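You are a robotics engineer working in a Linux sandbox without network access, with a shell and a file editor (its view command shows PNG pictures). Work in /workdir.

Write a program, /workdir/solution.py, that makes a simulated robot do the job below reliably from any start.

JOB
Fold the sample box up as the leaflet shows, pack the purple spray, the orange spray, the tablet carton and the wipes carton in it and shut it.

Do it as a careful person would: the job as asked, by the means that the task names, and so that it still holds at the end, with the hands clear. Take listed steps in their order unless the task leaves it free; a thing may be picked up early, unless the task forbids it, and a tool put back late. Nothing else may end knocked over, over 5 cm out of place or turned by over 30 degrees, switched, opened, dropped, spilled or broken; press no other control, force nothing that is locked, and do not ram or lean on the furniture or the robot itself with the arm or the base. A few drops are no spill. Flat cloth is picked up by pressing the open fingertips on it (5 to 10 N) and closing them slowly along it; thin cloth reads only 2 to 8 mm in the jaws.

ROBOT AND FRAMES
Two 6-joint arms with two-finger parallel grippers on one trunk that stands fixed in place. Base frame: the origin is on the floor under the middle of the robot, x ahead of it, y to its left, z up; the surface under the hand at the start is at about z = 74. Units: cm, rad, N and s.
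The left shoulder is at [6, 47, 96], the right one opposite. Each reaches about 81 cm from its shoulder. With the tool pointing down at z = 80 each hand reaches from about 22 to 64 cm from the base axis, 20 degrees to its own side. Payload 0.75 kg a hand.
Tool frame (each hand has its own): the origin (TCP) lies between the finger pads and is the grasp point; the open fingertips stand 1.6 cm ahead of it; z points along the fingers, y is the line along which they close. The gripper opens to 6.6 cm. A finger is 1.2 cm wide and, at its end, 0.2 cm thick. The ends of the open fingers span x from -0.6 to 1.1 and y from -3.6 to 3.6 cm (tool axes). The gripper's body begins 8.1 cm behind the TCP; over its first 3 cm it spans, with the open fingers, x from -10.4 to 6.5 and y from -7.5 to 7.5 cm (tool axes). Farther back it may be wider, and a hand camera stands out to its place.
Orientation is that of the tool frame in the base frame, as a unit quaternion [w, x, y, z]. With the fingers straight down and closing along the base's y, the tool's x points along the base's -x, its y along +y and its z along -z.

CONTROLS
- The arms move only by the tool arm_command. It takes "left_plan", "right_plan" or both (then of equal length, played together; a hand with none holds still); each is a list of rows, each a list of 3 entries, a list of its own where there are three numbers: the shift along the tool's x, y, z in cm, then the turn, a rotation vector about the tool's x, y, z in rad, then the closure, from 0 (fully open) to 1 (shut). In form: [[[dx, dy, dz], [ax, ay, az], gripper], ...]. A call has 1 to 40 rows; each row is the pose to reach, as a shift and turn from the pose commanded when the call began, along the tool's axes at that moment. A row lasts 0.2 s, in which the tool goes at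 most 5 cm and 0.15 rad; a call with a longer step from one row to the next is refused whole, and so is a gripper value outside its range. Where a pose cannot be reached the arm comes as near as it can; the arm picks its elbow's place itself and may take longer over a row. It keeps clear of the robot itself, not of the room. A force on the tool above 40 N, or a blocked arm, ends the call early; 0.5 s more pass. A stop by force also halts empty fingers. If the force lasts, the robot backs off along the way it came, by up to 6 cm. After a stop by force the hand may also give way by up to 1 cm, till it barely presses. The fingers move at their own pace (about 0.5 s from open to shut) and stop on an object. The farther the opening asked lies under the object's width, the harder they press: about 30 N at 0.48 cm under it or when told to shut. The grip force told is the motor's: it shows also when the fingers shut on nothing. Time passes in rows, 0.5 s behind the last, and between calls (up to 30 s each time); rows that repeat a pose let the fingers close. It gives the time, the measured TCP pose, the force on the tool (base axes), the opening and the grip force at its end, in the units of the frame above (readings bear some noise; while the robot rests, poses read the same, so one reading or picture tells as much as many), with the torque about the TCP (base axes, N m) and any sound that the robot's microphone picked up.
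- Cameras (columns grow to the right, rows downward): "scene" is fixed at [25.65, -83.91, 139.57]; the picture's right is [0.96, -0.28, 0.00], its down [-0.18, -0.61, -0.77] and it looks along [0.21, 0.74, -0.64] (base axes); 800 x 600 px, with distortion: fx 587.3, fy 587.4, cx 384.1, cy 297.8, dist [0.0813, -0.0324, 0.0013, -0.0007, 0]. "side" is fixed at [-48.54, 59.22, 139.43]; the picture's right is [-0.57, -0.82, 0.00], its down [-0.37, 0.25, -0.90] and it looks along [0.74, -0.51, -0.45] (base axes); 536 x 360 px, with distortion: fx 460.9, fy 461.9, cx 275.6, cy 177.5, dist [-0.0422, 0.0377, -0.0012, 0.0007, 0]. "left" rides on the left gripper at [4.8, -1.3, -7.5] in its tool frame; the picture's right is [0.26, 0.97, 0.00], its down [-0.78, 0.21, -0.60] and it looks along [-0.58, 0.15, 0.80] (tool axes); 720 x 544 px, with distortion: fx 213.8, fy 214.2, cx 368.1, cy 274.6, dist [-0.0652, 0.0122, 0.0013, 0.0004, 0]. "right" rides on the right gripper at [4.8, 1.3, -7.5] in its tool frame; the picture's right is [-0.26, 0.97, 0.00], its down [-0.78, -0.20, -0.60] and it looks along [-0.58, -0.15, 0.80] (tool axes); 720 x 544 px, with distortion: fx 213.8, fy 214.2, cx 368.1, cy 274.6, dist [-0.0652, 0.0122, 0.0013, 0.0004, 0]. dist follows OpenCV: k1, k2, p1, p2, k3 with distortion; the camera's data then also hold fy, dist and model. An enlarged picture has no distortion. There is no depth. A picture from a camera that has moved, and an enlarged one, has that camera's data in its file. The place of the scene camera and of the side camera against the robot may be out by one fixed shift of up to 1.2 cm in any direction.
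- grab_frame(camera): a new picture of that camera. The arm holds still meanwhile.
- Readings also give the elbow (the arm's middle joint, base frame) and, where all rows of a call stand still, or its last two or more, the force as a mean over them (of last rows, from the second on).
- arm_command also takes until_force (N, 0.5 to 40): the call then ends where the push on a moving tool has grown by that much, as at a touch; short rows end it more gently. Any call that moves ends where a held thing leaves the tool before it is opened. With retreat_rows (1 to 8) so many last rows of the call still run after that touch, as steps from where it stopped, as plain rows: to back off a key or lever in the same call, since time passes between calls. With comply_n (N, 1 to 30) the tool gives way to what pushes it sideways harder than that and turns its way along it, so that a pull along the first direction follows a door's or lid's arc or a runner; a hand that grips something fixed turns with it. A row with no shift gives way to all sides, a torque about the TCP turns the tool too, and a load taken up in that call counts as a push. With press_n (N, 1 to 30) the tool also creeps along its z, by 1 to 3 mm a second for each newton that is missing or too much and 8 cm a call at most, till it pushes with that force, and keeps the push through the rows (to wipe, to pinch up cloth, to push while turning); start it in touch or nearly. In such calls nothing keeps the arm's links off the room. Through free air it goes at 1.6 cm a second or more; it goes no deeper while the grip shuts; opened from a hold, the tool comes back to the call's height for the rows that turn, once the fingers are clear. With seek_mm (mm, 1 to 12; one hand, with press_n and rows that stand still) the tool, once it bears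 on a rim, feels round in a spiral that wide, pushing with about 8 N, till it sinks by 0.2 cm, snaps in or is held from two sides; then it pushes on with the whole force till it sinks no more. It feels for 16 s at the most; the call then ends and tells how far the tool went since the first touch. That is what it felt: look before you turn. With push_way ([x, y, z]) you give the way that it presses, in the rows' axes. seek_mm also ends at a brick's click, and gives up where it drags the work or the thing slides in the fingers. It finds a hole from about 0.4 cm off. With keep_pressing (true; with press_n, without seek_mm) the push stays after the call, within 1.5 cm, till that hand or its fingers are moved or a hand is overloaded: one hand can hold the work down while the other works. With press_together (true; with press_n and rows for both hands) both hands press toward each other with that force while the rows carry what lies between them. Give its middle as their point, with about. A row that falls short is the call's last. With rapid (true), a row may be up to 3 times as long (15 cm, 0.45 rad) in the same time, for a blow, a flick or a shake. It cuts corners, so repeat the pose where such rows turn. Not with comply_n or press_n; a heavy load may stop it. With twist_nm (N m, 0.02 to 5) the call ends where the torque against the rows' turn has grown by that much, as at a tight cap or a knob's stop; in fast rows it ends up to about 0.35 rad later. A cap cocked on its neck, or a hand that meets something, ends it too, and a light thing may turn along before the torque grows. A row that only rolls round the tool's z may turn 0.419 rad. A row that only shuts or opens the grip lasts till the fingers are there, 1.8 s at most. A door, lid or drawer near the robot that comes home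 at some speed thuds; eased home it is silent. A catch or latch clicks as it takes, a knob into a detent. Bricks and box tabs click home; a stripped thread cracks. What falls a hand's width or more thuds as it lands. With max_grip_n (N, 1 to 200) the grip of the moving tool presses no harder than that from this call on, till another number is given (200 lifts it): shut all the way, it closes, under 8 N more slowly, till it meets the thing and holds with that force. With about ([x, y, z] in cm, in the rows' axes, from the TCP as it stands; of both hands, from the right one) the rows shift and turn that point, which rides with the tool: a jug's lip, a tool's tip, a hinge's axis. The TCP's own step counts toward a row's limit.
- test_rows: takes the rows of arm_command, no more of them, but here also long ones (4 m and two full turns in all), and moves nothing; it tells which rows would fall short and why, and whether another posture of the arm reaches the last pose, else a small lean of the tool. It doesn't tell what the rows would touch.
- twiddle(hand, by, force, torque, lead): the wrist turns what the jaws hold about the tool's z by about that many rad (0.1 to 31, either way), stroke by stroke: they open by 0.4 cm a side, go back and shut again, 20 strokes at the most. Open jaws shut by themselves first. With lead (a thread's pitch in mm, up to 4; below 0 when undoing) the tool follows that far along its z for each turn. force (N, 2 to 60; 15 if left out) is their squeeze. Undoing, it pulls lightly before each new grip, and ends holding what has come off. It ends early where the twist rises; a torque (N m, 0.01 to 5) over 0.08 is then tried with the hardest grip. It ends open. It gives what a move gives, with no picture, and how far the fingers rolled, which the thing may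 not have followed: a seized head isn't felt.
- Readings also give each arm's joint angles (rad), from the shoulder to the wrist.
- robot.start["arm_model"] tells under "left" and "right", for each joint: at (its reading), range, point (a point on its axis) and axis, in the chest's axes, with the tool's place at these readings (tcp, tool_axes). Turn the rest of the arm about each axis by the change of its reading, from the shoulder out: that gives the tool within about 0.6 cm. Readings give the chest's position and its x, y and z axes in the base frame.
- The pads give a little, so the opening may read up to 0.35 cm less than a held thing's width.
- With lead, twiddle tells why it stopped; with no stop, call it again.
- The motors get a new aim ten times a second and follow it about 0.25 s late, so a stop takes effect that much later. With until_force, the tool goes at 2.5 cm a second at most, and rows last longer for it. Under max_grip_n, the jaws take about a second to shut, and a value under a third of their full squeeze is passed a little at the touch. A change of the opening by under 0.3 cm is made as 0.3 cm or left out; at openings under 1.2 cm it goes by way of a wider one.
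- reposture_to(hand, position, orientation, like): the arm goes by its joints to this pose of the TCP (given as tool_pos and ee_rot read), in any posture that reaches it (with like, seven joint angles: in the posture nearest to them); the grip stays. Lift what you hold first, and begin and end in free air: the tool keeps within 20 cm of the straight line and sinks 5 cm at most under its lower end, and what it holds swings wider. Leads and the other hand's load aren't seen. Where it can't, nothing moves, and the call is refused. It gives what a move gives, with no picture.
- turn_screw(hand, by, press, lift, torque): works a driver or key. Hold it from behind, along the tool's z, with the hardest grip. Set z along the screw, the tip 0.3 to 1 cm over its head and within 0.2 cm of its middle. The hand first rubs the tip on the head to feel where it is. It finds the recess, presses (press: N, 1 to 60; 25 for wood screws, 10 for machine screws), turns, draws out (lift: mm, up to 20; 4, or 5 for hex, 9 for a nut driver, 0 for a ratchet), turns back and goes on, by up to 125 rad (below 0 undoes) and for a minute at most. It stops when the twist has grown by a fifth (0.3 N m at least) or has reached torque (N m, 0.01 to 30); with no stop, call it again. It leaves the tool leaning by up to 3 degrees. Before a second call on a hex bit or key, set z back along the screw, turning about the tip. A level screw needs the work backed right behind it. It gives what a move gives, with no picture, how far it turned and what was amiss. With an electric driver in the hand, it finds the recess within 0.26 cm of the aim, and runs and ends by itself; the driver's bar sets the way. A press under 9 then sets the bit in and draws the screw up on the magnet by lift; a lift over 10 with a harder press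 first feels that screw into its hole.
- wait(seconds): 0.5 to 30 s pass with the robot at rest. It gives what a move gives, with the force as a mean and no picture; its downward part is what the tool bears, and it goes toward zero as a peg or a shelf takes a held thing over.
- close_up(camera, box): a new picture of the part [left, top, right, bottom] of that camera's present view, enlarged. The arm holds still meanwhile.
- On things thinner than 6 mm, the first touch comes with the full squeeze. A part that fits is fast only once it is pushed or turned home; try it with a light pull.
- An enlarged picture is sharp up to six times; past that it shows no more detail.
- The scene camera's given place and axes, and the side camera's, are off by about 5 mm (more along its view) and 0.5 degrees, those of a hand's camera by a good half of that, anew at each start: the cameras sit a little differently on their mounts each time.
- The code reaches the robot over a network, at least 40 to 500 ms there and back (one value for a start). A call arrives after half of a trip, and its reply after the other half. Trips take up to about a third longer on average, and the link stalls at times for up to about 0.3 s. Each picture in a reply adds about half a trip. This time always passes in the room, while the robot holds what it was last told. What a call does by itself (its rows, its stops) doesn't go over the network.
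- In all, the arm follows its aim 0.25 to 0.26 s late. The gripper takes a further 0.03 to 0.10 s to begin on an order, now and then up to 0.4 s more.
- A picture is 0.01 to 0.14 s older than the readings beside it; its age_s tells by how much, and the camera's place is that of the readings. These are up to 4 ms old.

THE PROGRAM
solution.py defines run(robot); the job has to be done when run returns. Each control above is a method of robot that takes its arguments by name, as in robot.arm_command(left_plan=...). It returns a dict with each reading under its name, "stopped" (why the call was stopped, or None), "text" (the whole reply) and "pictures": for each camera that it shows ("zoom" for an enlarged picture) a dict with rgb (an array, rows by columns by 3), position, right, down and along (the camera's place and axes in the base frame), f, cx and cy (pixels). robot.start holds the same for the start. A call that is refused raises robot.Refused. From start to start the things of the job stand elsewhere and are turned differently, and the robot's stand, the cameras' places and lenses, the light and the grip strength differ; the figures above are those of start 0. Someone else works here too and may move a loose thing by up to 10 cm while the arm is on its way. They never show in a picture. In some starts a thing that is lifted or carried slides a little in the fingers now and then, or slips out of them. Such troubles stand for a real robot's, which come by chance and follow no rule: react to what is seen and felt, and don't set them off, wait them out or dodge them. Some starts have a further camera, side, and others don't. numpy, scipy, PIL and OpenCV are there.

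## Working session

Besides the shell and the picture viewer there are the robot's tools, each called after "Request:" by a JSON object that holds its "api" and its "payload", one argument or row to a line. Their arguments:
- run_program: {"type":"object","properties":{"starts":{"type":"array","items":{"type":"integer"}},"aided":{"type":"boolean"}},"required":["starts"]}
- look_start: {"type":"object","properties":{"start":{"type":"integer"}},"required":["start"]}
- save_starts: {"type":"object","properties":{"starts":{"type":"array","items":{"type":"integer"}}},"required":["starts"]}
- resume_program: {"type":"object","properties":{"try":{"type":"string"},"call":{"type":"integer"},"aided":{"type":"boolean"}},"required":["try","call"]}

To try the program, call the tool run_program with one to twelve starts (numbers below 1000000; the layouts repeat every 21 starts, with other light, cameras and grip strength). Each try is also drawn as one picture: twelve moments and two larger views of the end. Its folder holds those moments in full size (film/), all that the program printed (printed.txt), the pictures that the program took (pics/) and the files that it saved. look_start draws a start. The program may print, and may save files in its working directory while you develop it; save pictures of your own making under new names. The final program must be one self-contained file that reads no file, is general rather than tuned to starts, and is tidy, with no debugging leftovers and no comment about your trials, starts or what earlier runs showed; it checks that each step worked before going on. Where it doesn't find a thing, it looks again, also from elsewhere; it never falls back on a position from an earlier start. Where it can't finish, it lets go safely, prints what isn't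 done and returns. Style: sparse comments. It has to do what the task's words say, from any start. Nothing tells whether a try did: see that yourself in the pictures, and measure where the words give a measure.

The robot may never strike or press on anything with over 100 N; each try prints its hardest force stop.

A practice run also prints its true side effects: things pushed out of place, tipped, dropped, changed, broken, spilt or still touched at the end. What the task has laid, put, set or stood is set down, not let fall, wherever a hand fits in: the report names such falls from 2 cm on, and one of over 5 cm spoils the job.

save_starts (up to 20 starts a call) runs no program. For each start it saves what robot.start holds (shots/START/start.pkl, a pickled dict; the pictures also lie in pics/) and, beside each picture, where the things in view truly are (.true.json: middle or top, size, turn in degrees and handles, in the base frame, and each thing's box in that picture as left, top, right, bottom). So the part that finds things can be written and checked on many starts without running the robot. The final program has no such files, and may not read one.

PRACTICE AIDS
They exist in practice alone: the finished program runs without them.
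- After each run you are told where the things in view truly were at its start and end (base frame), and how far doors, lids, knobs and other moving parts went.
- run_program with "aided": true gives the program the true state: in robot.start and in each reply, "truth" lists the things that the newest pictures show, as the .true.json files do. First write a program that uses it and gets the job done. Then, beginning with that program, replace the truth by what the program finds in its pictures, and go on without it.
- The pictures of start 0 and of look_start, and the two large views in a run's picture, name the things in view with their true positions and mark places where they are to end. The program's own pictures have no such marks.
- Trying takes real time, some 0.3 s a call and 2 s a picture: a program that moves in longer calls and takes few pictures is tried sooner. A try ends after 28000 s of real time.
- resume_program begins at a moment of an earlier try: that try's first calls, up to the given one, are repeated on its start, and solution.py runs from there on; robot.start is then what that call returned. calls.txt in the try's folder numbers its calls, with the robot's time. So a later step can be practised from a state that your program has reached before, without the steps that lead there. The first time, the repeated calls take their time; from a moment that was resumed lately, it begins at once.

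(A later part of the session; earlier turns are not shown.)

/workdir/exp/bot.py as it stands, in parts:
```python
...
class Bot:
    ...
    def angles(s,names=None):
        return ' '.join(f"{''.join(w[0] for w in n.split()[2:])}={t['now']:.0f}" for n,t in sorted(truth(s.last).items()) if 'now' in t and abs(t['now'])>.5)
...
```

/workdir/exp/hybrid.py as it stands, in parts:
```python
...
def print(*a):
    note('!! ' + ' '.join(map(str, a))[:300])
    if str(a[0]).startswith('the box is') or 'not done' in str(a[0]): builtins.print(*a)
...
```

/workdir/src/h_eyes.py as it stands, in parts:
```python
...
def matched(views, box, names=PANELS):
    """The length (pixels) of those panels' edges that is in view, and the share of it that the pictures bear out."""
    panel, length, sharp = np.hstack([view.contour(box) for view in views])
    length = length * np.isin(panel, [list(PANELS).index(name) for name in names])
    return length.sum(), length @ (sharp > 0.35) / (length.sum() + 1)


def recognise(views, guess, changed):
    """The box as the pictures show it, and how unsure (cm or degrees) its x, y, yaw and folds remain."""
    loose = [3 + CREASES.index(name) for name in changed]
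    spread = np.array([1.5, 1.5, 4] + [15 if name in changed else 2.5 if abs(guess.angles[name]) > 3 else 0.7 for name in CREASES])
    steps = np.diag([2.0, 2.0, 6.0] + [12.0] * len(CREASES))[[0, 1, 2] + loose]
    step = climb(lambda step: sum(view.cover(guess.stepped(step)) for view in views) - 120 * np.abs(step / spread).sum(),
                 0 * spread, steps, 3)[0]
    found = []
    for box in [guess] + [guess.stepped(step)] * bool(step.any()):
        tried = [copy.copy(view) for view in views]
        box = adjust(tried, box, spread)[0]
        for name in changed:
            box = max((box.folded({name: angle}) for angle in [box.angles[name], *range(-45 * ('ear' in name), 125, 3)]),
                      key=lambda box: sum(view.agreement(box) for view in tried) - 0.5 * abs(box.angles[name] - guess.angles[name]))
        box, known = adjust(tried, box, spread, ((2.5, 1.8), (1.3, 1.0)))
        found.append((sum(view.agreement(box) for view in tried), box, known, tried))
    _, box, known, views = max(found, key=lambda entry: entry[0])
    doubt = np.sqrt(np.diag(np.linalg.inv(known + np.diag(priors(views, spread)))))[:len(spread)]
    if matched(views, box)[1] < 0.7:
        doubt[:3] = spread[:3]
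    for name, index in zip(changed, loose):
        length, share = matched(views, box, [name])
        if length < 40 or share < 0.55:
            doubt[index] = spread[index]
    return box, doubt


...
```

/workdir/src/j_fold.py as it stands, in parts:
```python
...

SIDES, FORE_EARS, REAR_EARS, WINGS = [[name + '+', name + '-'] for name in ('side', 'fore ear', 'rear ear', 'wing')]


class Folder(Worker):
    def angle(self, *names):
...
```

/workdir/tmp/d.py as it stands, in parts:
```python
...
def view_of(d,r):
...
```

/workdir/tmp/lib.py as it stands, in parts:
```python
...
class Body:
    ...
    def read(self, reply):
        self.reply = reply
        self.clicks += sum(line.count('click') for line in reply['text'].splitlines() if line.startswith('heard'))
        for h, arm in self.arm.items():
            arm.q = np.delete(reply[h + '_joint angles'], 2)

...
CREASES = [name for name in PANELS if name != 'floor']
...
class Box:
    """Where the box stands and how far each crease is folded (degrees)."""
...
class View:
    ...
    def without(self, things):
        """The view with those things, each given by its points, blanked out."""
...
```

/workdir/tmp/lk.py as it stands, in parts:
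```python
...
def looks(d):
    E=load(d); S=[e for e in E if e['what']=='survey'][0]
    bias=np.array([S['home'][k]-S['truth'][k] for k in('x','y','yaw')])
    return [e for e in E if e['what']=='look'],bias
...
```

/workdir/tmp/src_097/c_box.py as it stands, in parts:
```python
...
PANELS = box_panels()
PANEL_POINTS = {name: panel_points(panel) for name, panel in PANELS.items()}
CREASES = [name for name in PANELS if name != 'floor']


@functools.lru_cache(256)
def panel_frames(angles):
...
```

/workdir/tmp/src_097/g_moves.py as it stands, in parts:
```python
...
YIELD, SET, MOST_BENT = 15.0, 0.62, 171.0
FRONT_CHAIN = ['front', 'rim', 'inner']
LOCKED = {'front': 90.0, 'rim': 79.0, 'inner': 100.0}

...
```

View /workdir/runs/099_start36/film.png

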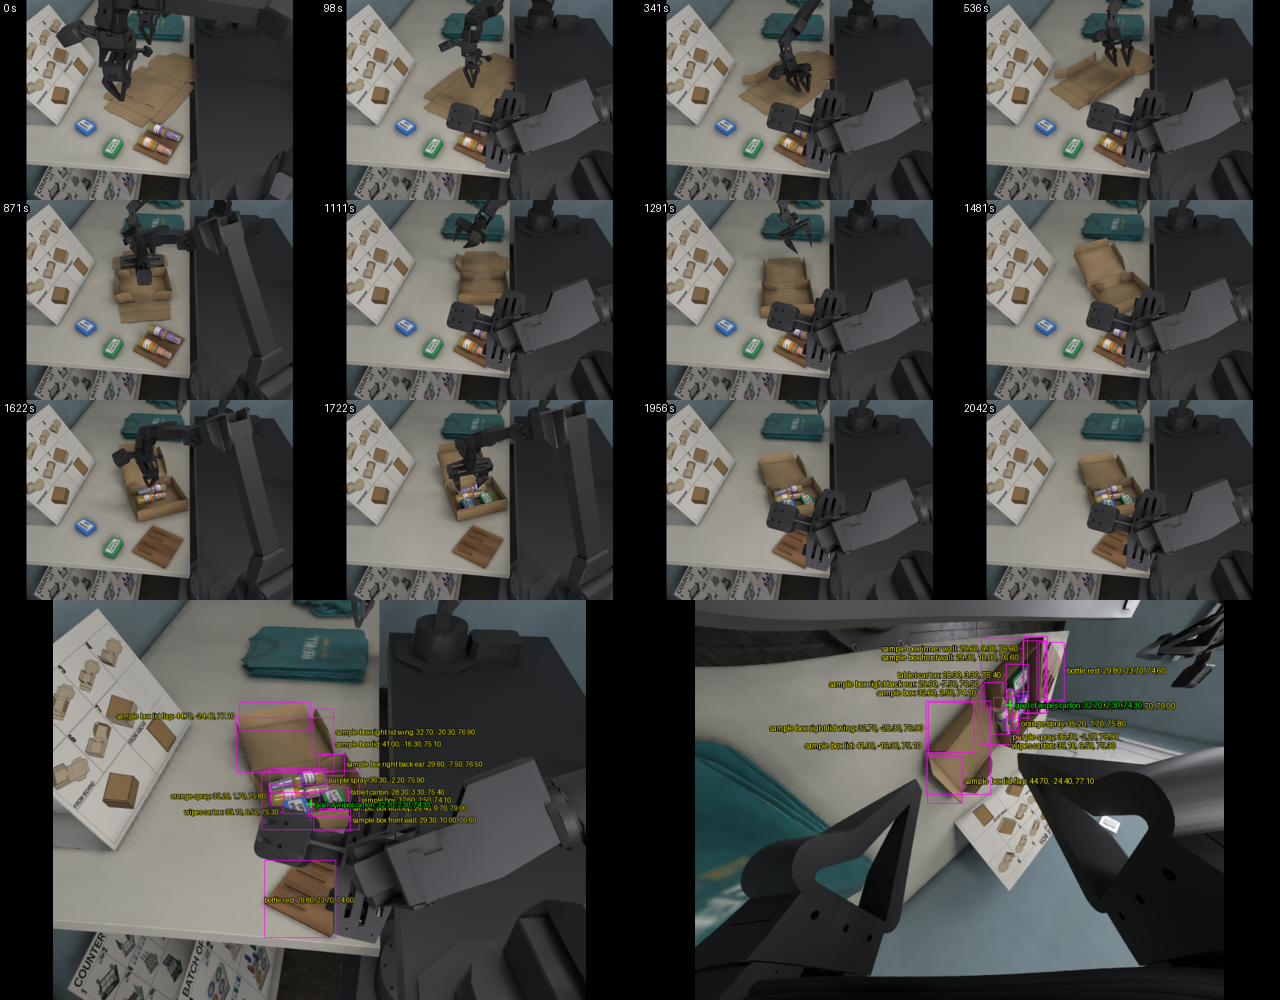

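```bash
cd /workdir && cat tmp/lk.py tmp/d.py mkres.py b.sh lib.sh; sed -n 60,125p src/e_goods.py
```

```text
"""lk.py RUN_startN n...: draw the n-th looks (or 'bad')"""
from tmp.d import *
def draw(v,box,col,im=None):
    im=(np.clip(v.rgb,0,1.2)/1.2*255).astype('u1').copy() if im is None else im
    w,p,_=v.visible(box)
    for u in v.pixels(p): cv2.circle(im,(int(u[0]),int(u[1])),1,col,-1)
    return im
def looks(d):
    E=load(d); S=[e for e in E if e['what']=='survey'][0]
    bias=np.array([S['home'][k]-S['truth'][k] for k in('x','y','yaw')])
    return [e for e in E if e['what']=='look'],bias
if __name__=='__main__':
    d='runs/'+sys.argv[1]; L,bias=looks(d); ims=[]
    for call in map(int,sys.argv[2:]):
        e=min(L,key=lambda e:abs(e['views'][-1]['call']-call))
        vs=[view_of(d,r) for r in e['views']]; guess=Box(*e['guess']); true=Box(*(np.array(e['true'][:3])+bias),e['true'][3])
        for n in range(1,len(vs)+1):
            box,doubt=recognise([copy.copy(v) for v in vs[:n]],guess,e['changed'])
            print(call,n,np.array([box.x-true.x,box.y-true.y,box.yaw-true.yaw]),doubt[:3],matched(vs[:n],box),matched(vs[:n],true),'guess',np.array([guess.x-true.x,guess.y-true.y]))
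        ims+=[cv2.resize(draw(v,box,(255,0,0),draw(v,true,(0,255,0))),(720,544)) for v in vs[:2]]
    ims+=[0*ims[0]]*(len(ims)%2)
    Image.fromarray(np.vstack([np.hstack(ims[i:i+2]) for i in range(0,len(ims),2)])).save('tmp/m.png')
from tmp.lib import *
import pickle,sys,json,os,glob,re
from PIL import Image
np.set_printoptions(precision=2,suppress=True,linewidth=160)
def load(d):
    out=[]
    with open(d+'/dump.pkl','rb') as f:
        while True:
            try: out.append(pickle.load(f))
            except EOFError: return out
def picture(path):
    p=json.load(open(path.replace('.png','.json'))); p['rgb']=np.array(Image.open(path).convert('RGB')); return p
import functools as _f
@_f.cache
def picmap(d):
    calls=[int(l.split()[0]) for l in open(d+'/calls.txt') if re.search('grab_frame|close_up',l)]
    pics=sorted((p for p in glob.glob(d+'/pics/*.png') if not os.path.basename(p).startswith('000_')),key=lambda p:int(os.path.basename(p).split('_')[0]))
    assert len(pics)>=len(calls),(len(pics),len(calls))
    return dict(zip(calls[::-1],pics[::-1]))
def lens(d,camera):
    p=json.load(open(f'{d}/pics/000_{camera}.json'))
    if 'dist' not in p: p=pickle.load(open(f"shots/{int(d.split('start')[1])%21}/start.pkl",'rb'))['pictures'][camera]
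    return {k:p[k] for k in ('dist','fy') if k in p}
def view_of(d,r):
    path=picmap(d)[r['call']] if r['call'] else f"{d}/pics/000_{r['camera']}.png"
    p=picture(path)
    if 'zoom' not in path:
        assert r['camera'] in path,(path,r['camera'],r['call'])
        p.update(lens(d,r['camera']))
    v=View(p,r['white'],r['R'],r['t'],r['parts']); v.slack=r['slack']; v.path=path
    return v
"""mkres.py RUN_DIR body.py : solution.py that restores the survey's results and runs body(folder, packer, eyes)"""
import sys,subprocess,base64,pickle,json
from tmp.d import *
d='runs/'+sys.argv[1]
S=[e for e in load(d) if e['what']=='survey'][0]
lens={os.path.basename(p)[4:-4]:picture(p) for p in sorted(glob.glob(d+'/pics/000_*.png'))}
start=pickle.load(open(f"shots/{int(sys.argv[1].split('start')[1])%21}/start.pkl",'rb'))
white={c:white_of(p).tolist() for c,p in lens.items()}
mount={}
for hand in HANDS:
    R,p=Rotation.from_quat(np.roll(start[hand+'_ee_rot'],-1)).as_matrix(),start['pictures'][hand]
    mount[hand]=((R.T@camera_axes(p)).tolist(),(np.subtract(p['position'],start[hand+'_tool_pos'])@R).tolist())
st=dict(lens={c:dict(f=p['f'],cx=p['cx'],cy=p['cy'],shape=p['rgb'].shape) for c,p in lens.items()},white=white,mount=mount,
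        errors={h:v.tolist() for h,v in S['errors'].items()},fixed={c:(R.tolist(),t.tolist()) for c,(R,t) in S['fixed'].items()},
        home=[float(S['home'][k]) for k in('x','y','yaw')],true=[float(S['truth'][k]) for k in('x','y','yaw')],edge=float(S['edge']))
open('tmp/res_tail.py','w').write(f'\nSTATE = {st!r}\n'+open('exp/resume.py').read()+open(sys.argv[2]).read())
subprocess.run(['./b.sh','tmp/res_tail.py'])
#!/bin/bash
cd /workdir; cat src/[a-z]_*.py exp/hybrid.py "$@" > solution.py
#!/bin/bash
cd /workdir; cat src/[a-z]_*.py exp/truth_eyes.py > tmp/lib.py; echo "def note(*a,**k): pass" >> tmp/lib.py
        return np.vstack([self.points(), self.world(block(range(-6, 7), (-3.3, -2, 2, 3.3)[:4 * self.round], (0.3,)).reshape(-1, 3))])

    def meets(self, item, margin):
        outlines = [((a.x, a.y), np.add(a.kind.size[:2], margin).tolist(), a.yaw) for a in (self, item)]
        return cv2.rotatedRectangleIntersection(*outlines)[0] > 0

    def grasp(self, grip, wider, roll=0):
        """The pose that takes it with that grip, rolled about its middle."""
        middle = UP * self.kind.size[2] / 2
        pose = standing(np.array([grip.along, 0, 0.85]), about(EY, grip.lean) @ DOWN, min(grip.width + wider, OPEN))
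        R = about(UP, self.yaw + grip.spin) @ about(EX, roll)
        return Pose(self.world(middle + EX * self.kind.grasp) + R @ (pose.p - middle), R @ pose.R, pose.w)


def shades_of(view):
    """For each pixel the nearest colour of the palette; 0 where it is dark or hidden."""
    if view.shades is None:
        red, green, blue = np.moveaxis(np.log(view.rgb + 0.1), 2, 0)
        nearest = np.argmin([(red - green - a) ** 2 + (blue - green - b) ** 2 for a, b in PALETTE.values()], axis=0) + 1
        nearest[(nearest == SHADE['salmon']) & (view.rgb[..., 0] < 0.7)] = SHADE['card']
        view.shades = (nearest * (view.free > 0.5) * (view.rgb.max(2) > np.where(nearest > SHADE['teal'], 0.22, DARK))).astype('u1')
    return view.shades


def likeness(view, item):
    """The areas (cm2) of the item that the picture bears out less those that it belies, and both together."""
    shades, depth = shades_of(view), (item.origin - view.t) @ view.R[:, 2]
    parts = sorted(((item.world(corners), shade) for corners, shade in parts_of(item.kind)),
                   key=lambda part: -np.linalg.norm(part[0].mean(0) - view.t))
    outlines = [view.pixels(corners) for corners, _ in parts]
    (left, top), (right, bottom) = np.clip([np.vstack(outlines).min(0), np.vstack(outlines).max(0) + 2], 0, shades.shape[::-1]).astype(int)
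    if depth < 6 or left == right or top == bottom:
        return np.zeros(2)
    drawn = np.zeros((bottom - top, right - left), 'u1')
    for outline, (_, shade) in zip(outlines, parts):
        cv2.fillConvexPoly(drawn, cv2.convexHull(((outline - [left, top]) * 16).astype('i4')), shade, shift=4)
    worth = WORTH[drawn, shades[top:bottom, left:right]]
    return np.array([worth.sum(), np.abs(worth).sum()]) * (depth / view.f[0]) ** 2 * depth / np.linalg.norm(item.origin - view.t)


def spot(views, kind):
    """The thing of that kind where the pictures show it, or None."""
    def score(place):
        return sum(max(likeness(view, Item(kind, *place))[0], -2) for view in views)

    seeds = []
    for view in views:
        _, _, stats, middles = cv2.connectedComponentsWithStats((shades_of(view) == SHADE[kind.colour]).astype('u1'))
        for index in 1 + np.argsort(-stats[1:, cv2.CC_STAT_AREA])[:6]:
            ray = view.R @ [*(middles[index] - view.c) / view.f, 1]
            x, y, _ = view.t + ray * (TABLE + 2 - view.t[2]) / min(ray[2], -0.01)
            if stats[index, cv2.CC_STAT_AREA] > 8 and 12 < x < 90 and abs(y) < 50:
                seeds.append((x, y))
    if not seeds:
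        return None
    behind = 1.0 if kind.grasp else 0.0
    found = [climb(score, max(((x + behind * cosd(yaw), y + behind * sind(yaw), yaw) for x, y in seeds), key=score),
                   np.diag([1.0, 1.0, 12]), 2) for yaw in range(0, 360, 30)]
    item = Item(kind, *climb(score, max(found, key=lambda entry: entry[1])[0], np.diag([0.2, 0.2, 3]), 2)[0])
    return item if any(good > 6 and good > 0.5 * both for good, both in (likeness(view, item) for view in views)) else None
```

```bash
cd /workdir && ./lib.sh && cat > tmp/lidlook.py <<'EOF'
from tmp.lk import *
from multiprocessing import Pool
def one(d):
    L,bias=looks(d); out=[]
    for e in L:
        if 'back' in e['changed'] or 'lid' in e['changed']:
            vs=[view_of(d,r) for r in e['views']]; guess=Box(*e['guess']); true=Box(*(np.array(e['true'][:3])+bias),e['true'][3])
            if e.get('clutter'): vs=[v.without(e['clutter']) for v in vs]
            ib,il=3+CREASES.index('back'),3+CREASES.index('lid')
            s=f"{d[5:]} {e['changed']} true {true.angles['back']:.0f},{true.angles['lid']:.0f} n{len(vs)}: "
            for n in range(2,min(len(vs),5)+1):
                box,doubt=recognise([copy.copy(v) for v in vs[:n]],guess,e['changed'])
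                s+=f" [{box.angles['back']:.0f},{box.angles['lid']:.0f} d{doubt[ib]:.1f},{doubt[il]:.1f} m{matched(vs[:n],box,['back'])[0]:.0f}/{matched(vs[:n],box,['back'])[1]:.2f}]"
            out.append(s)
    return out
with Pool(4) as p:
    for o in p.map(one,sorted(glob.glob('runs/099_start*'))): print('\n'.join(o))
EOF
nproc; PYTHONPATH=$PYTHONPATH:. timeout 550 python3 tmp/lidlook.py; cat exp/resume.py
```

```text
2
099_start29 ['back', 'lid'] true 26,-1 n12:  [26,-1 d0.7,15.0 m430/0.72] [26,-1 d0.6,15.0 m457/0.69] [26,-1 d0.5,15.0 m605/0.67] [26,-1 d15.0,15.0 m702/0.59]
099_start29 ['lid'] true 87,94 n2:  [90,91 d1.4,1.3 m39/0.98]
099_start31 ['back', 'lid'] true 24,-1 n12:  [25,-1 d0.7,15.0 m557/0.51] [25,-2 d0.6,15.0 m703/0.52] [25,-2 d15.0,15.0 m870/0.52] [25,-2 d15.0,15.0 m931/0.51]
099_start31 ['lid'] true 88,93 n2:  [90,90 d0.6,0.7 m108/0.41]
099_start33 ['back', 'lid'] true 24,-1 n12:  [25,-3 d15.0,15.0 m529/0.50] [23,-1 d15.0,15.0 m536/0.51] [24,-1 d0.6,15.0 m733/0.56] [24,-1 d0.6,15.0 m802/0.57]
099_start33 ['lid'] true 87,94 n2:  [90,91 d0.5,0.7 m45/0.98]
099_start35 ['back', 'lid'] true 25,-1 n12:  [25,-0 d1.1,15.0 m393/0.57] [25,-1 d0.7,15.0 m525/0.64] [25,-0 d0.6,15.0 m711/0.63] [25,-1 d0.6,15.0 m871/0.74]
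099_start35 ['lid'] true 87,94 n3:  [90,65 d1.2,15.0 m144/0.99] [89,91 d0.8,0.8 m141/0.99]
099_start36 ['back', 'lid'] true 26,-1 n10:  [28,-3 d1.1,15.0 m438/0.83] [28,-4 d1.1,15.0 m584/0.82] [27,-3 d0.9,15.0 m663/0.81] [27,-3 d0.7,15.0 m823/0.87]
099_start36 ['back', 'lid', 'flap'] true 5,-3 n10:  [7,-5 d1.1,15.0 m112/0.99] [6,-4 d0.9,15.0 m112/0.99] [6,-4 d0.9,15.0 m167/0.99] [5,-3 d0.8,15.0 m243/1.00]
099_start36 ['lid'] true 6,-3 n10:  [91,-24 d2.4,15.0 m75/0.89] [90,95 d1.8,15.0 m302/0.18] [99,80 d0.6,15.0 m416/0.74] [96,-1 d0.9,15.0 m443/0.72]
099_start36 ['lid'] true 6,-3 n10:  [94,-1 d1.6,15.0 m199/0.59] [96,-2 d1.0,15.0 m247/0.95] [96,-3 d0.9,15.0 m365/0.75] [94,3 d1.0,15.0 m398/0.72]
099_start38 ['back', 'lid'] true 24,-1 n12:  [24,-1 d1.3,15.0 m532/0.65] [25,-2 d1.0,15.0 m697/0.66] [25,-3 d1.0,15.0 m851/0.61] [25,-3 d0.9,15.0 m921/0.61]
099_start38 ['lid'] true 87,94 n2:  [90,91 d0.7,0.7 m125/0.70]
099_start39 ['back', 'lid'] true 25,-1 n12:  [25,-1 d1.0,15.0 m346/0.77] [25,-1 d0.9,15.0 m492/0.77] [25,-1 d0.9,15.0 m606/0.78] [25,-1 d0.8,15.0 m664/0.80]
099_start39 ['lid'] true 88,94 n2:  [90,91 d1.1,1.2 m219/0.97]
099_start40 ['back', 'lid'] true 27,-1 n12:  [27,-0 d1.0,15.0 m503/0.80] [28,-2 d0.7,15.0 m520/0.65] [28,-2 d0.7,15.0 m676/0.64] [28,-2 d0.6,15.0 m768/0.67]
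099_start40 ['lid'] true 88,94 n2:  [89,92 d0.7,0.7 m136/0.80]
def run(robot):
    global SPY
    SPY = Spy(robot); S = STATE
    SPY.start = SPY.wait(seconds=0.5)
    eyes = Eyes.__new__(Eyes); plan = eyes.plan = Planner(Body(SPY)); eyes.body, eyes.robot = plan.body, SPY
    eyes.lens = {c: dict(p, rgb=np.zeros(p['shape'], 'u1')) for c, p in S['lens'].items()}
    eyes.white = {c: np.array(v, 'f4') for c, v in S['white'].items()}
    eyes.mount, eyes.fixed = [{c: tuple(map(np.array, v)) for c, v in S[k].items()} for k in ('mount', 'fixed')]
    eyes.errors, eyes.rest = {h: np.array(v) for h, v in S['errors'].items()}, {}
    for h in HANDS: plan.body.arm[h].calibrate(eyes.errors[h])
    plan.home, eyes.true_home, plan.table_edge = Box(*S['home']), Box(*S['true']), S['edge']
    for c in (*eyes.fixed, *HANDS): SPY.grab_frame(camera=c)
    t = true_box(); plan.box = Box(*(np.array([t.x, t.y, t.yaw]) + eyes.bias), t.angles)
    note('resumed ' + brief(t))
    try: body(Folder(eyes), Packer(eyes), eyes)
    except Exception:
        import traceback
        note('CRASH ' + traceback.format_exc()); builtins.print('CRASH', traceback.format_exc().splitlines()[-1])
```

```bash
cd /workdir && cp -r src tmp/src_099 && python3 - <<'EOF'
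import re
def sub(f,a,b):
    s=open(f).read(); assert s.count(a)==1,(f,a,s.count(a)); open(f,'w').write(s.replace(a,b))
sub('src/h_eyes.py',"""        length, share = matched(views, box, [name])
""","""        length, share = matched(views, box, [name, 'lid', 'flap', *WINGS] if name in ('back', 'lid') else [name])
""")
sub('src/j_fold.py',"""SIDES, FORE_EARS, REAR_EARS, WINGS = [[name + '+', name + '-'] for name in ('side', 'fore ear', 'rear ear', 'wing')]


""","")
sub('src/c_box.py',"""CREASES = [name for name in PANELS if name != 'floor']
""","""CREASES = [name for name in PANELS if name != 'floor']
SIDES, FORE_EARS, REAR_EARS, WINGS = [[name + '+', name + '-'] for name in ('side', 'fore ear', 'rear ear', 'wing')]
FRONT_CHAIN, LID_CHAIN = ['front', 'rim', 'inner'], ['back', 'lid', 'flap']
""")
sub('src/g_moves.py',"""FRONT_CHAIN = ['front', 'rim', 'inner']
""","")
EOF
./lib.sh && PYTHONPATH=$PYTHONPATH:. timeout 550 python3 tmp/lidlook.py | sed 's/ m[0-9]*\/[0-9.]*//g'
```

```text
099_start29 ['back', 'lid'] true 26,-1 n12:  [26,-1 d0.7,0.9] [26,-1 d0.6,0.7] [26,-1 d0.5,0.7] [26,-1 d0.5,0.6]
099_start29 ['lid'] true 87,94 n2:  [90,91 d1.4,1.3]
099_start31 ['back', 'lid'] true 24,-1 n12:  [25,-1 d0.7,1.0] [25,-2 d0.6,0.9] [25,-2 d0.6,0.8] [25,-2 d0.6,0.8]
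099_start31 ['lid'] true 88,93 n2:  [90,90 d0.6,0.7]
099_start33 ['back', 'lid'] true 24,-1 n12:  [25,-3 d0.9,1.2] [23,-1 d0.6,0.8] [24,-1 d0.6,0.8] [24,-1 d0.6,0.7]
099_start33 ['lid'] true 87,94 n2:  [90,91 d0.5,0.7]
099_start35 ['back', 'lid'] true 25,-1 n12:  [25,-0 d1.1,1.4] [25,-1 d0.7,0.9] [25,-0 d0.6,0.8] [25,-1 d0.6,0.8]
099_start35 ['lid'] true 87,94 n3:  [90,65 d1.2,15.0] [89,91 d0.8,0.8]
099_start36 ['back', 'lid'] true 26,-1 n10:  [28,-3 d1.1,1.5] [28,-4 d1.1,1.5] [27,-3 d0.9,1.2] [27,-3 d0.7,0.9]
099_start36 ['back', 'lid', 'flap'] true 5,-3 n10:  [7,-5 d1.1,1.4] [6,-4 d0.9,1.2] [6,-4 d0.9,1.1] [5,-3 d0.8,1.1]
099_start36 ['lid'] true 6,-3 n10:  [91,-24 d2.4,15.0] [90,95 d1.8,15.0] [99,80 d0.6,0.7] [96,-1 d0.9,15.0]
099_start36 ['lid'] true 6,-3 n10:  [94,-1 d1.6,15.0] [96,-2 d1.0,15.0] [96,-3 d0.9,15.0] [94,3 d1.0,15.0]
099_start38 ['back', 'lid'] true 24,-1 n12:  [24,-1 d1.3,1.8] [25,-2 d1.0,1.4] [25,-3 d1.0,1.4] [25,-3 d0.9,1.3]
099_start38 ['lid'] true 87,94 n2:  [90,91 d0.7,0.7]
099_start39 ['back', 'lid'] true 25,-1 n12:  [25,-1 d1.0,1.3] [25,-1 d0.9,1.2] [25,-1 d0.9,1.1] [25,-1 d0.8,1.0]
099_start39 ['lid'] true 88,94 n2:  [90,91 d1.1,1.2]
099_start40 ['back', 'lid'] true 27,-1 n12:  [27,-0 d1.0,1.3] [28,-2 d0.7,0.9] [28,-2 d0.7,0.9] [28,-2 d0.6,0.8]
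099_start40 ['lid'] true 88,94 n2:  [89,92 d0.7,0.7]
```

```bash
cd /workdir && cat src/d_view.py
```

```text
# ---------------------------------------------------------------- fitting shapes to pictures

BROWN, DARK, COARSE = 0.12, 0.42, 4
OFFSETS = np.arange(-12, 12.1, 0.75)
Edges = namedtuple('Edges', 'panel point way beside face crease')


def box_edges():
    """Points on both faces along the blank's cut edges and creases."""
    found = []
    for index, (name, panel) in enumerate(PANELS.items()):
        children = [child for child in PANELS.values() if child.parent == name]
        for a, b in zip(panel.outline, np.roll(panel.outline, -1, 0)):
            middle, count = (a + b) / 2, int(np.linalg.norm(b - a) / 0.55)
            if count < 3 or any(abs((middle - child.hinge) @ child.out) < 0.01 for child in children):
                continue
            crease = abs((middle - panel.hinge) @ panel.out) < 0.01
            found += [(index, point + UP * face * CARD / 2, unit(b - a), np.cross(unit(b - a), UP), face, crease)
                      for point in np.linspace(a, b, count + 1)[1:-1] for face in (-1, 1)]
    return Edges(*map(np.array, zip(*found)))


def carries(crease, name):
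    return name is not None and (name == crease or carries(crease, PANELS[name].parent))


EDGES = box_edges()
PARENTS = np.array([list(PANELS).index(panel.parent or 'floor') for panel in PANELS.values()])
CARRIED = np.array([[carries(crease, name) for crease in CREASES] for name in PANELS])
OUTLINES = {name: np.vstack([np.linspace(a, b, int(np.linalg.norm(b - a) / 4) + 1, endpoint=False)
                             for a, b in zip(panel.outline, np.roll(panel.outline, -1, 0))])
            for name, panel in PANELS.items()}
BORDERS = {name: ConvexHull(panel.outline[:, :2]).equations for name, panel in PANELS.items()}


def white_of(picture):
    rgb = picture['rgb'][::4, ::4].reshape(-1, 3).astype('f4')
    return np.median(rgb[rgb.sum(1) > np.percentile(rgb.sum(1), 85)], axis=0)


def camera_axes(picture):
    u, _, v = np.linalg.svd(np.column_stack([picture[axis] for axis in ('right', 'down', 'along')]))
    return u @ v


class View:
    """A picture without its distortion and colour cast, and the place that it was taken from."""

    def __init__(self, picture, white, R, t, robot_parts=()):
        self.R, self.t, self.slack, self.shades = R, t, (0.15, 0.003), None
        self.f, self.c = np.array([picture['f'], picture.get('fy', picture['f'])]), np.array([picture['cx'], picture['cy']])
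        K = np.array([[self.f[0], 0, self.c[0]], [0, self.f[1], self.c[1]], [0, 0, 1]])
        rgb = cv2.undistort(np.ascontiguousarray(picture['rgb']), K, np.array(picture.get('dist', [0.0] * 5)))
        rgb = cv2.GaussianBlur(rgb.astype('f4'), (0, 0), 0.7) / white
        self.rgb = rgb / max(np.percentile(rgb[::8, ::8].mean(2), 93), 0.5)
        light, brown = self.rgb.mean(2), self.rgb[..., 0] - self.rgb[..., 2]
        robot, grey = np.zeros(light.shape, 'u1'), np.ptp(self.rgb, axis=2) < BROWN
        for part in robot_parts:
            if ((part - t) @ R[:, 2]).max() > 3:
                cv2.fillConvexPoly(robot, cv2.convexHull(self.pixels(part).astype('i4')), 1)
        robot = cv2.morphologyEx(cv2.dilate(robot, np.ones((13, 13))) & (light < 0.62) & grey, cv2.MORPH_OPEN, np.ones((4, 4)))
        self.free = cv2.erode(1 - robot.astype('f4'), np.ones((9, 9)), borderValue=0)
        self.lit = self.free * ((light > DARK) | (brown > BROWN))
        self.near_card = self.free * cv2.dilate((brown > BROWN).astype('f4'), np.ones((7, 7)))
        self.features = np.dstack([np.log(light + 0.1), 1.5 * brown])
        self.card = self.shrunk(np.clip((brown - BROWN) / 0.06, -1, 1) * self.lit)

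    @staticmethod
    def shrunk(image):
        return cv2.resize(image.astype('f4'), None, fx=1 / COARSE, fy=1 / COARSE, interpolation=cv2.INTER_AREA)

    def without(self, things):
        """The view with those things, each given by its points, blanked out."""
        view, mask = copy.copy(self), np.ones_like(self.free)
        for points in things:
            if ((points - self.t) @ self.R[:, 2]).min() > 2:
                cv2.fillConvexPoly(mask, cv2.convexHull(self.pixels(points).astype('i4')), 0)
        mask = cv2.erode(mask, np.ones((11, 11)))
        view.free, view.lit, view.near_card = self.free * mask, self.lit * mask, self.near_card * mask
        view.card = self.card * self.shrunk(mask)
        return view

    def pixels(self, points):
        v = (points - self.t) @ self.R
        return np.clip(v[..., :2] / np.maximum(v[..., 2:], 0.5) * self.f + self.c, -9000, 9000)

    @staticmethod
    def sample(image, pixels):
        return cv2.remap(image, np.atleast_3d(pixels).astype('f4'), None, cv2.INTER_LINEAR)

    def silhouette(self, polygons):
        mask = np.zeros(self.card.shape, 'u1')
        corners = (((self.pixels(np.vstack(polygons)) + 0.5) / COARSE - 0.5) * 16).astype('i4')
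        for polygon in np.split(corners, np.cumsum([len(polygon) for polygon in polygons])[:-1]):
            cv2.fillPoly(mask, [polygon], 1, shift=4)
        return mask > 0

    def cover(self, box):
        """How many more pixels of card than of other things lie within the box's silhouette."""
        return self.card[self.silhouette([box.world(box.at(name, OUTLINES[name])) for name in PANELS])].sum() * COARSE ** 2

    def visible(self, box):
        """(indices, points, directions) of the edge points that face the camera and are not hidden."""
        turns, shifts = map(np.array, zip(*(box.frames[name] for name in PANELS)))
        angles, eye = np.array([0] + [box.angles[name] for name in CREASES])[EDGES.panel], box.local(self.t)
        mitre = EDGES.crease * np.tan(np.radians(np.minimum(angles, 110)) / 2) * np.where(EDGES.face > 0, -CARD / 2, CARD / 4)
        R = turns[EDGES.panel]
        points = np.einsum('nij,nj->ni', R, EDGES.point + EDGES.beside * mitre[:, None]) + shifts[EDGES.panel]
        rays = eye - points
        rays, far = rays / np.linalg.norm(rays, axis=1)[:, None], np.linalg.norm(rays, axis=1)
        first = (R[:, :, 2] * rays).sum(1) * EDGES.face
        second = np.where(EDGES.crease, (turns[PARENTS[EDGES.panel], :, 2] * rays).sum(1) * EDGES.face,
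                          np.einsum('nij,nj,ni->n', R, EDGES.beside, rays))
        facing = np.where(EDGES.crease & (EDGES.face > 0), np.minimum(first, second), np.maximum(first, second))
        seen = (facing > 0.05) & ~(EDGES.crease & (angles < 20)) & ((box.world(points) - self.t) @ self.R[:, 2] > 4)
        seen &= self.sample(self.free, self.pixels(box.world(points))[None])[0] > 0.5
        which = np.flatnonzero(seen)
        for index, name in enumerate(PANELS):
            start, way = (points[which] - shifts[index]) @ turns[index], rays[which] @ turns[index]
            length = (CARD / 2 - start[:, 2]) / (way[:, 2] + 1e-9)
            outside = ((start + way * length[:, None])[:, :2] @ BORDERS[name][:, :2].T + BORDERS[name][:, 2]).max(1)
            which = which[(outside > 0.1) | (length < 0.1) | (length > far[which]) | (EDGES.panel[which] == index)]
        return which, box.world(points[which]), np.einsum('nij,nj->ni', R[which], EDGES.way[which]) @ box.R.T

    def profiles(self, points, ways, offsets=OFFSETS):
        """How sharply the picture changes across each edge, and how many pixels the edge moves when its point does."""
        line = np.cross(points - self.t, ways) @ self.R
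        line /= np.linalg.norm(line[:, :2], axis=1)[:, None] + 1e-9
        across, pixels = line[:, None, :2], self.pixels(points)[:, None] + offsets[:, None] * line[:, None, :2]
        along = across[..., ::-1] * [1.2, -1.2]
        change = sum(self.sample(self.features, pixels + along * k + across * d) * d for k in (-1, 1) for d in (-0.9, 0.9))
        change = (change ** 2).sum(2)
        return (change / (change + 0.12 ** 2) * self.sample(self.near_card, pixels),
                line @ self.R.T * (self.f[0] / ((points - self.t) @ self.R[:, 2]))[:, None])

    def contour(self, box):
        """(panel, length in pixels, how sharp it is in the picture) for each piece of edge that is lit and in view."""
        which, points, ways = self.visible(box)
        if not len(which):
            return np.zeros((3, 0), int)
        lit = self.sample(cv2.blur(self.lit, (7, 7)), self.pixels(points)[None])[0] > 0.1
        length = np.linalg.norm(self.pixels(points + ways * 0.55) - self.pixels(points), axis=1)
        return EDGES.panel[which], np.minimum(length, 8) * lit, self.profiles(points, ways, np.array([-1.0, 0, 1]))[0].mean(1)

    def agreement(self, box):
        _, length, sharp = self.contour(box)
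        return length @ (sharp - 0.35) + self.cover(box) / 8

    def move(self, shift, spin):
        self.t, self.R = self.t + shift, turn(spin) @ self.R


def climb(score, start, steps, halvings=4):
    """The values near start with the highest score."""
    values, best = np.array(start, float), score(start)
    for size in 0.5 ** np.arange(halvings + 1):
        better = True
        while better:
            better = False
            for step in np.vstack([steps, np.negative(steps)]) * size:
                while (value := score(values + step)) > best:
                    values, best, better = values + step, value, True
    return values, best


def priors(views, spread):
    return 1 / np.concatenate([spread] + [np.repeat(view.slack, 3) for view in views]) ** 2


def adjust(views, box, spread, widths=((5, 3.5), (2.5, 1.8), (1.3, 1.0))):
    """Bring the box's edges onto those in the pictures, each camera giving way by its slack (cm, rad).

    spread tells how unsure x, y, yaw and the folds are. Returns the box and what the pictures tell (an inverse covariance).
    """
    prior = priors(views, spread)
    total, size = np.zeros(len(prior)), len(spread)
    for stage in widths:
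        axes, hinges = np.transpose([(box.R @ box.frames[name][0] @ np.cross(PANELS[name].out, UP),
                                      box.world(box.at(name, PANELS[name].hinge))) for name in CREASES], (1, 0, 2))
        J, sharp, weight = np.zeros((0, len(prior))), np.zeros((0, len(OFFSETS))), np.zeros(0)
        for k, view in enumerate(views):
            which, points, ways = view.visible(box)
            if not len(which):
                continue
            profiles, pull = view.profiles(points, ways)
            rows = np.zeros((len(which), len(prior)))
            rows[:, :2], rows[:, 2] = pull[:, :2], np.radians(np.cross(points - box.origin, pull)[:, 2])
            rows[:, 3:size] = np.radians((np.cross(points[:, None] - hinges, pull[:, None]) * axes).sum(2)) * CARRIED[EDGES.panel[which]]
            rows[:, size + 6 * k:size + 6 * k + 6] = -np.hstack([pull, np.cross(points - view.t, pull)])
            J, sharp = np.vstack([J, rows]), np.vstack([sharp, profiles ** 2])
            weight = np.append(weight, 0.15 / (0.5 ** 2 + 0.06 ** 2 * (pull ** 2).sum(1)))
        step = np.zeros(len(prior))
        for width in np.repeat(stage, 5):
            near = sharp * np.exp(-0.5 * ((OFFSETS - (J @ step)[:, None]) / width) ** 2)
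            mass = near.sum(1) + 1e-9
            trust = weight * mass / (mass + 0.8)
            known = J.T @ (J * trust[:, None])
            step = np.linalg.solve(known + np.diag(prior), J.T @ (trust * (near @ OFFSETS) / mass) - prior * total)
        total += step
        box = box.stepped(step[:size])
        for view, change in zip(views, step[size:].reshape(-1, 6)):
            view.move(change[:3], change[3:])
    return box, known
```

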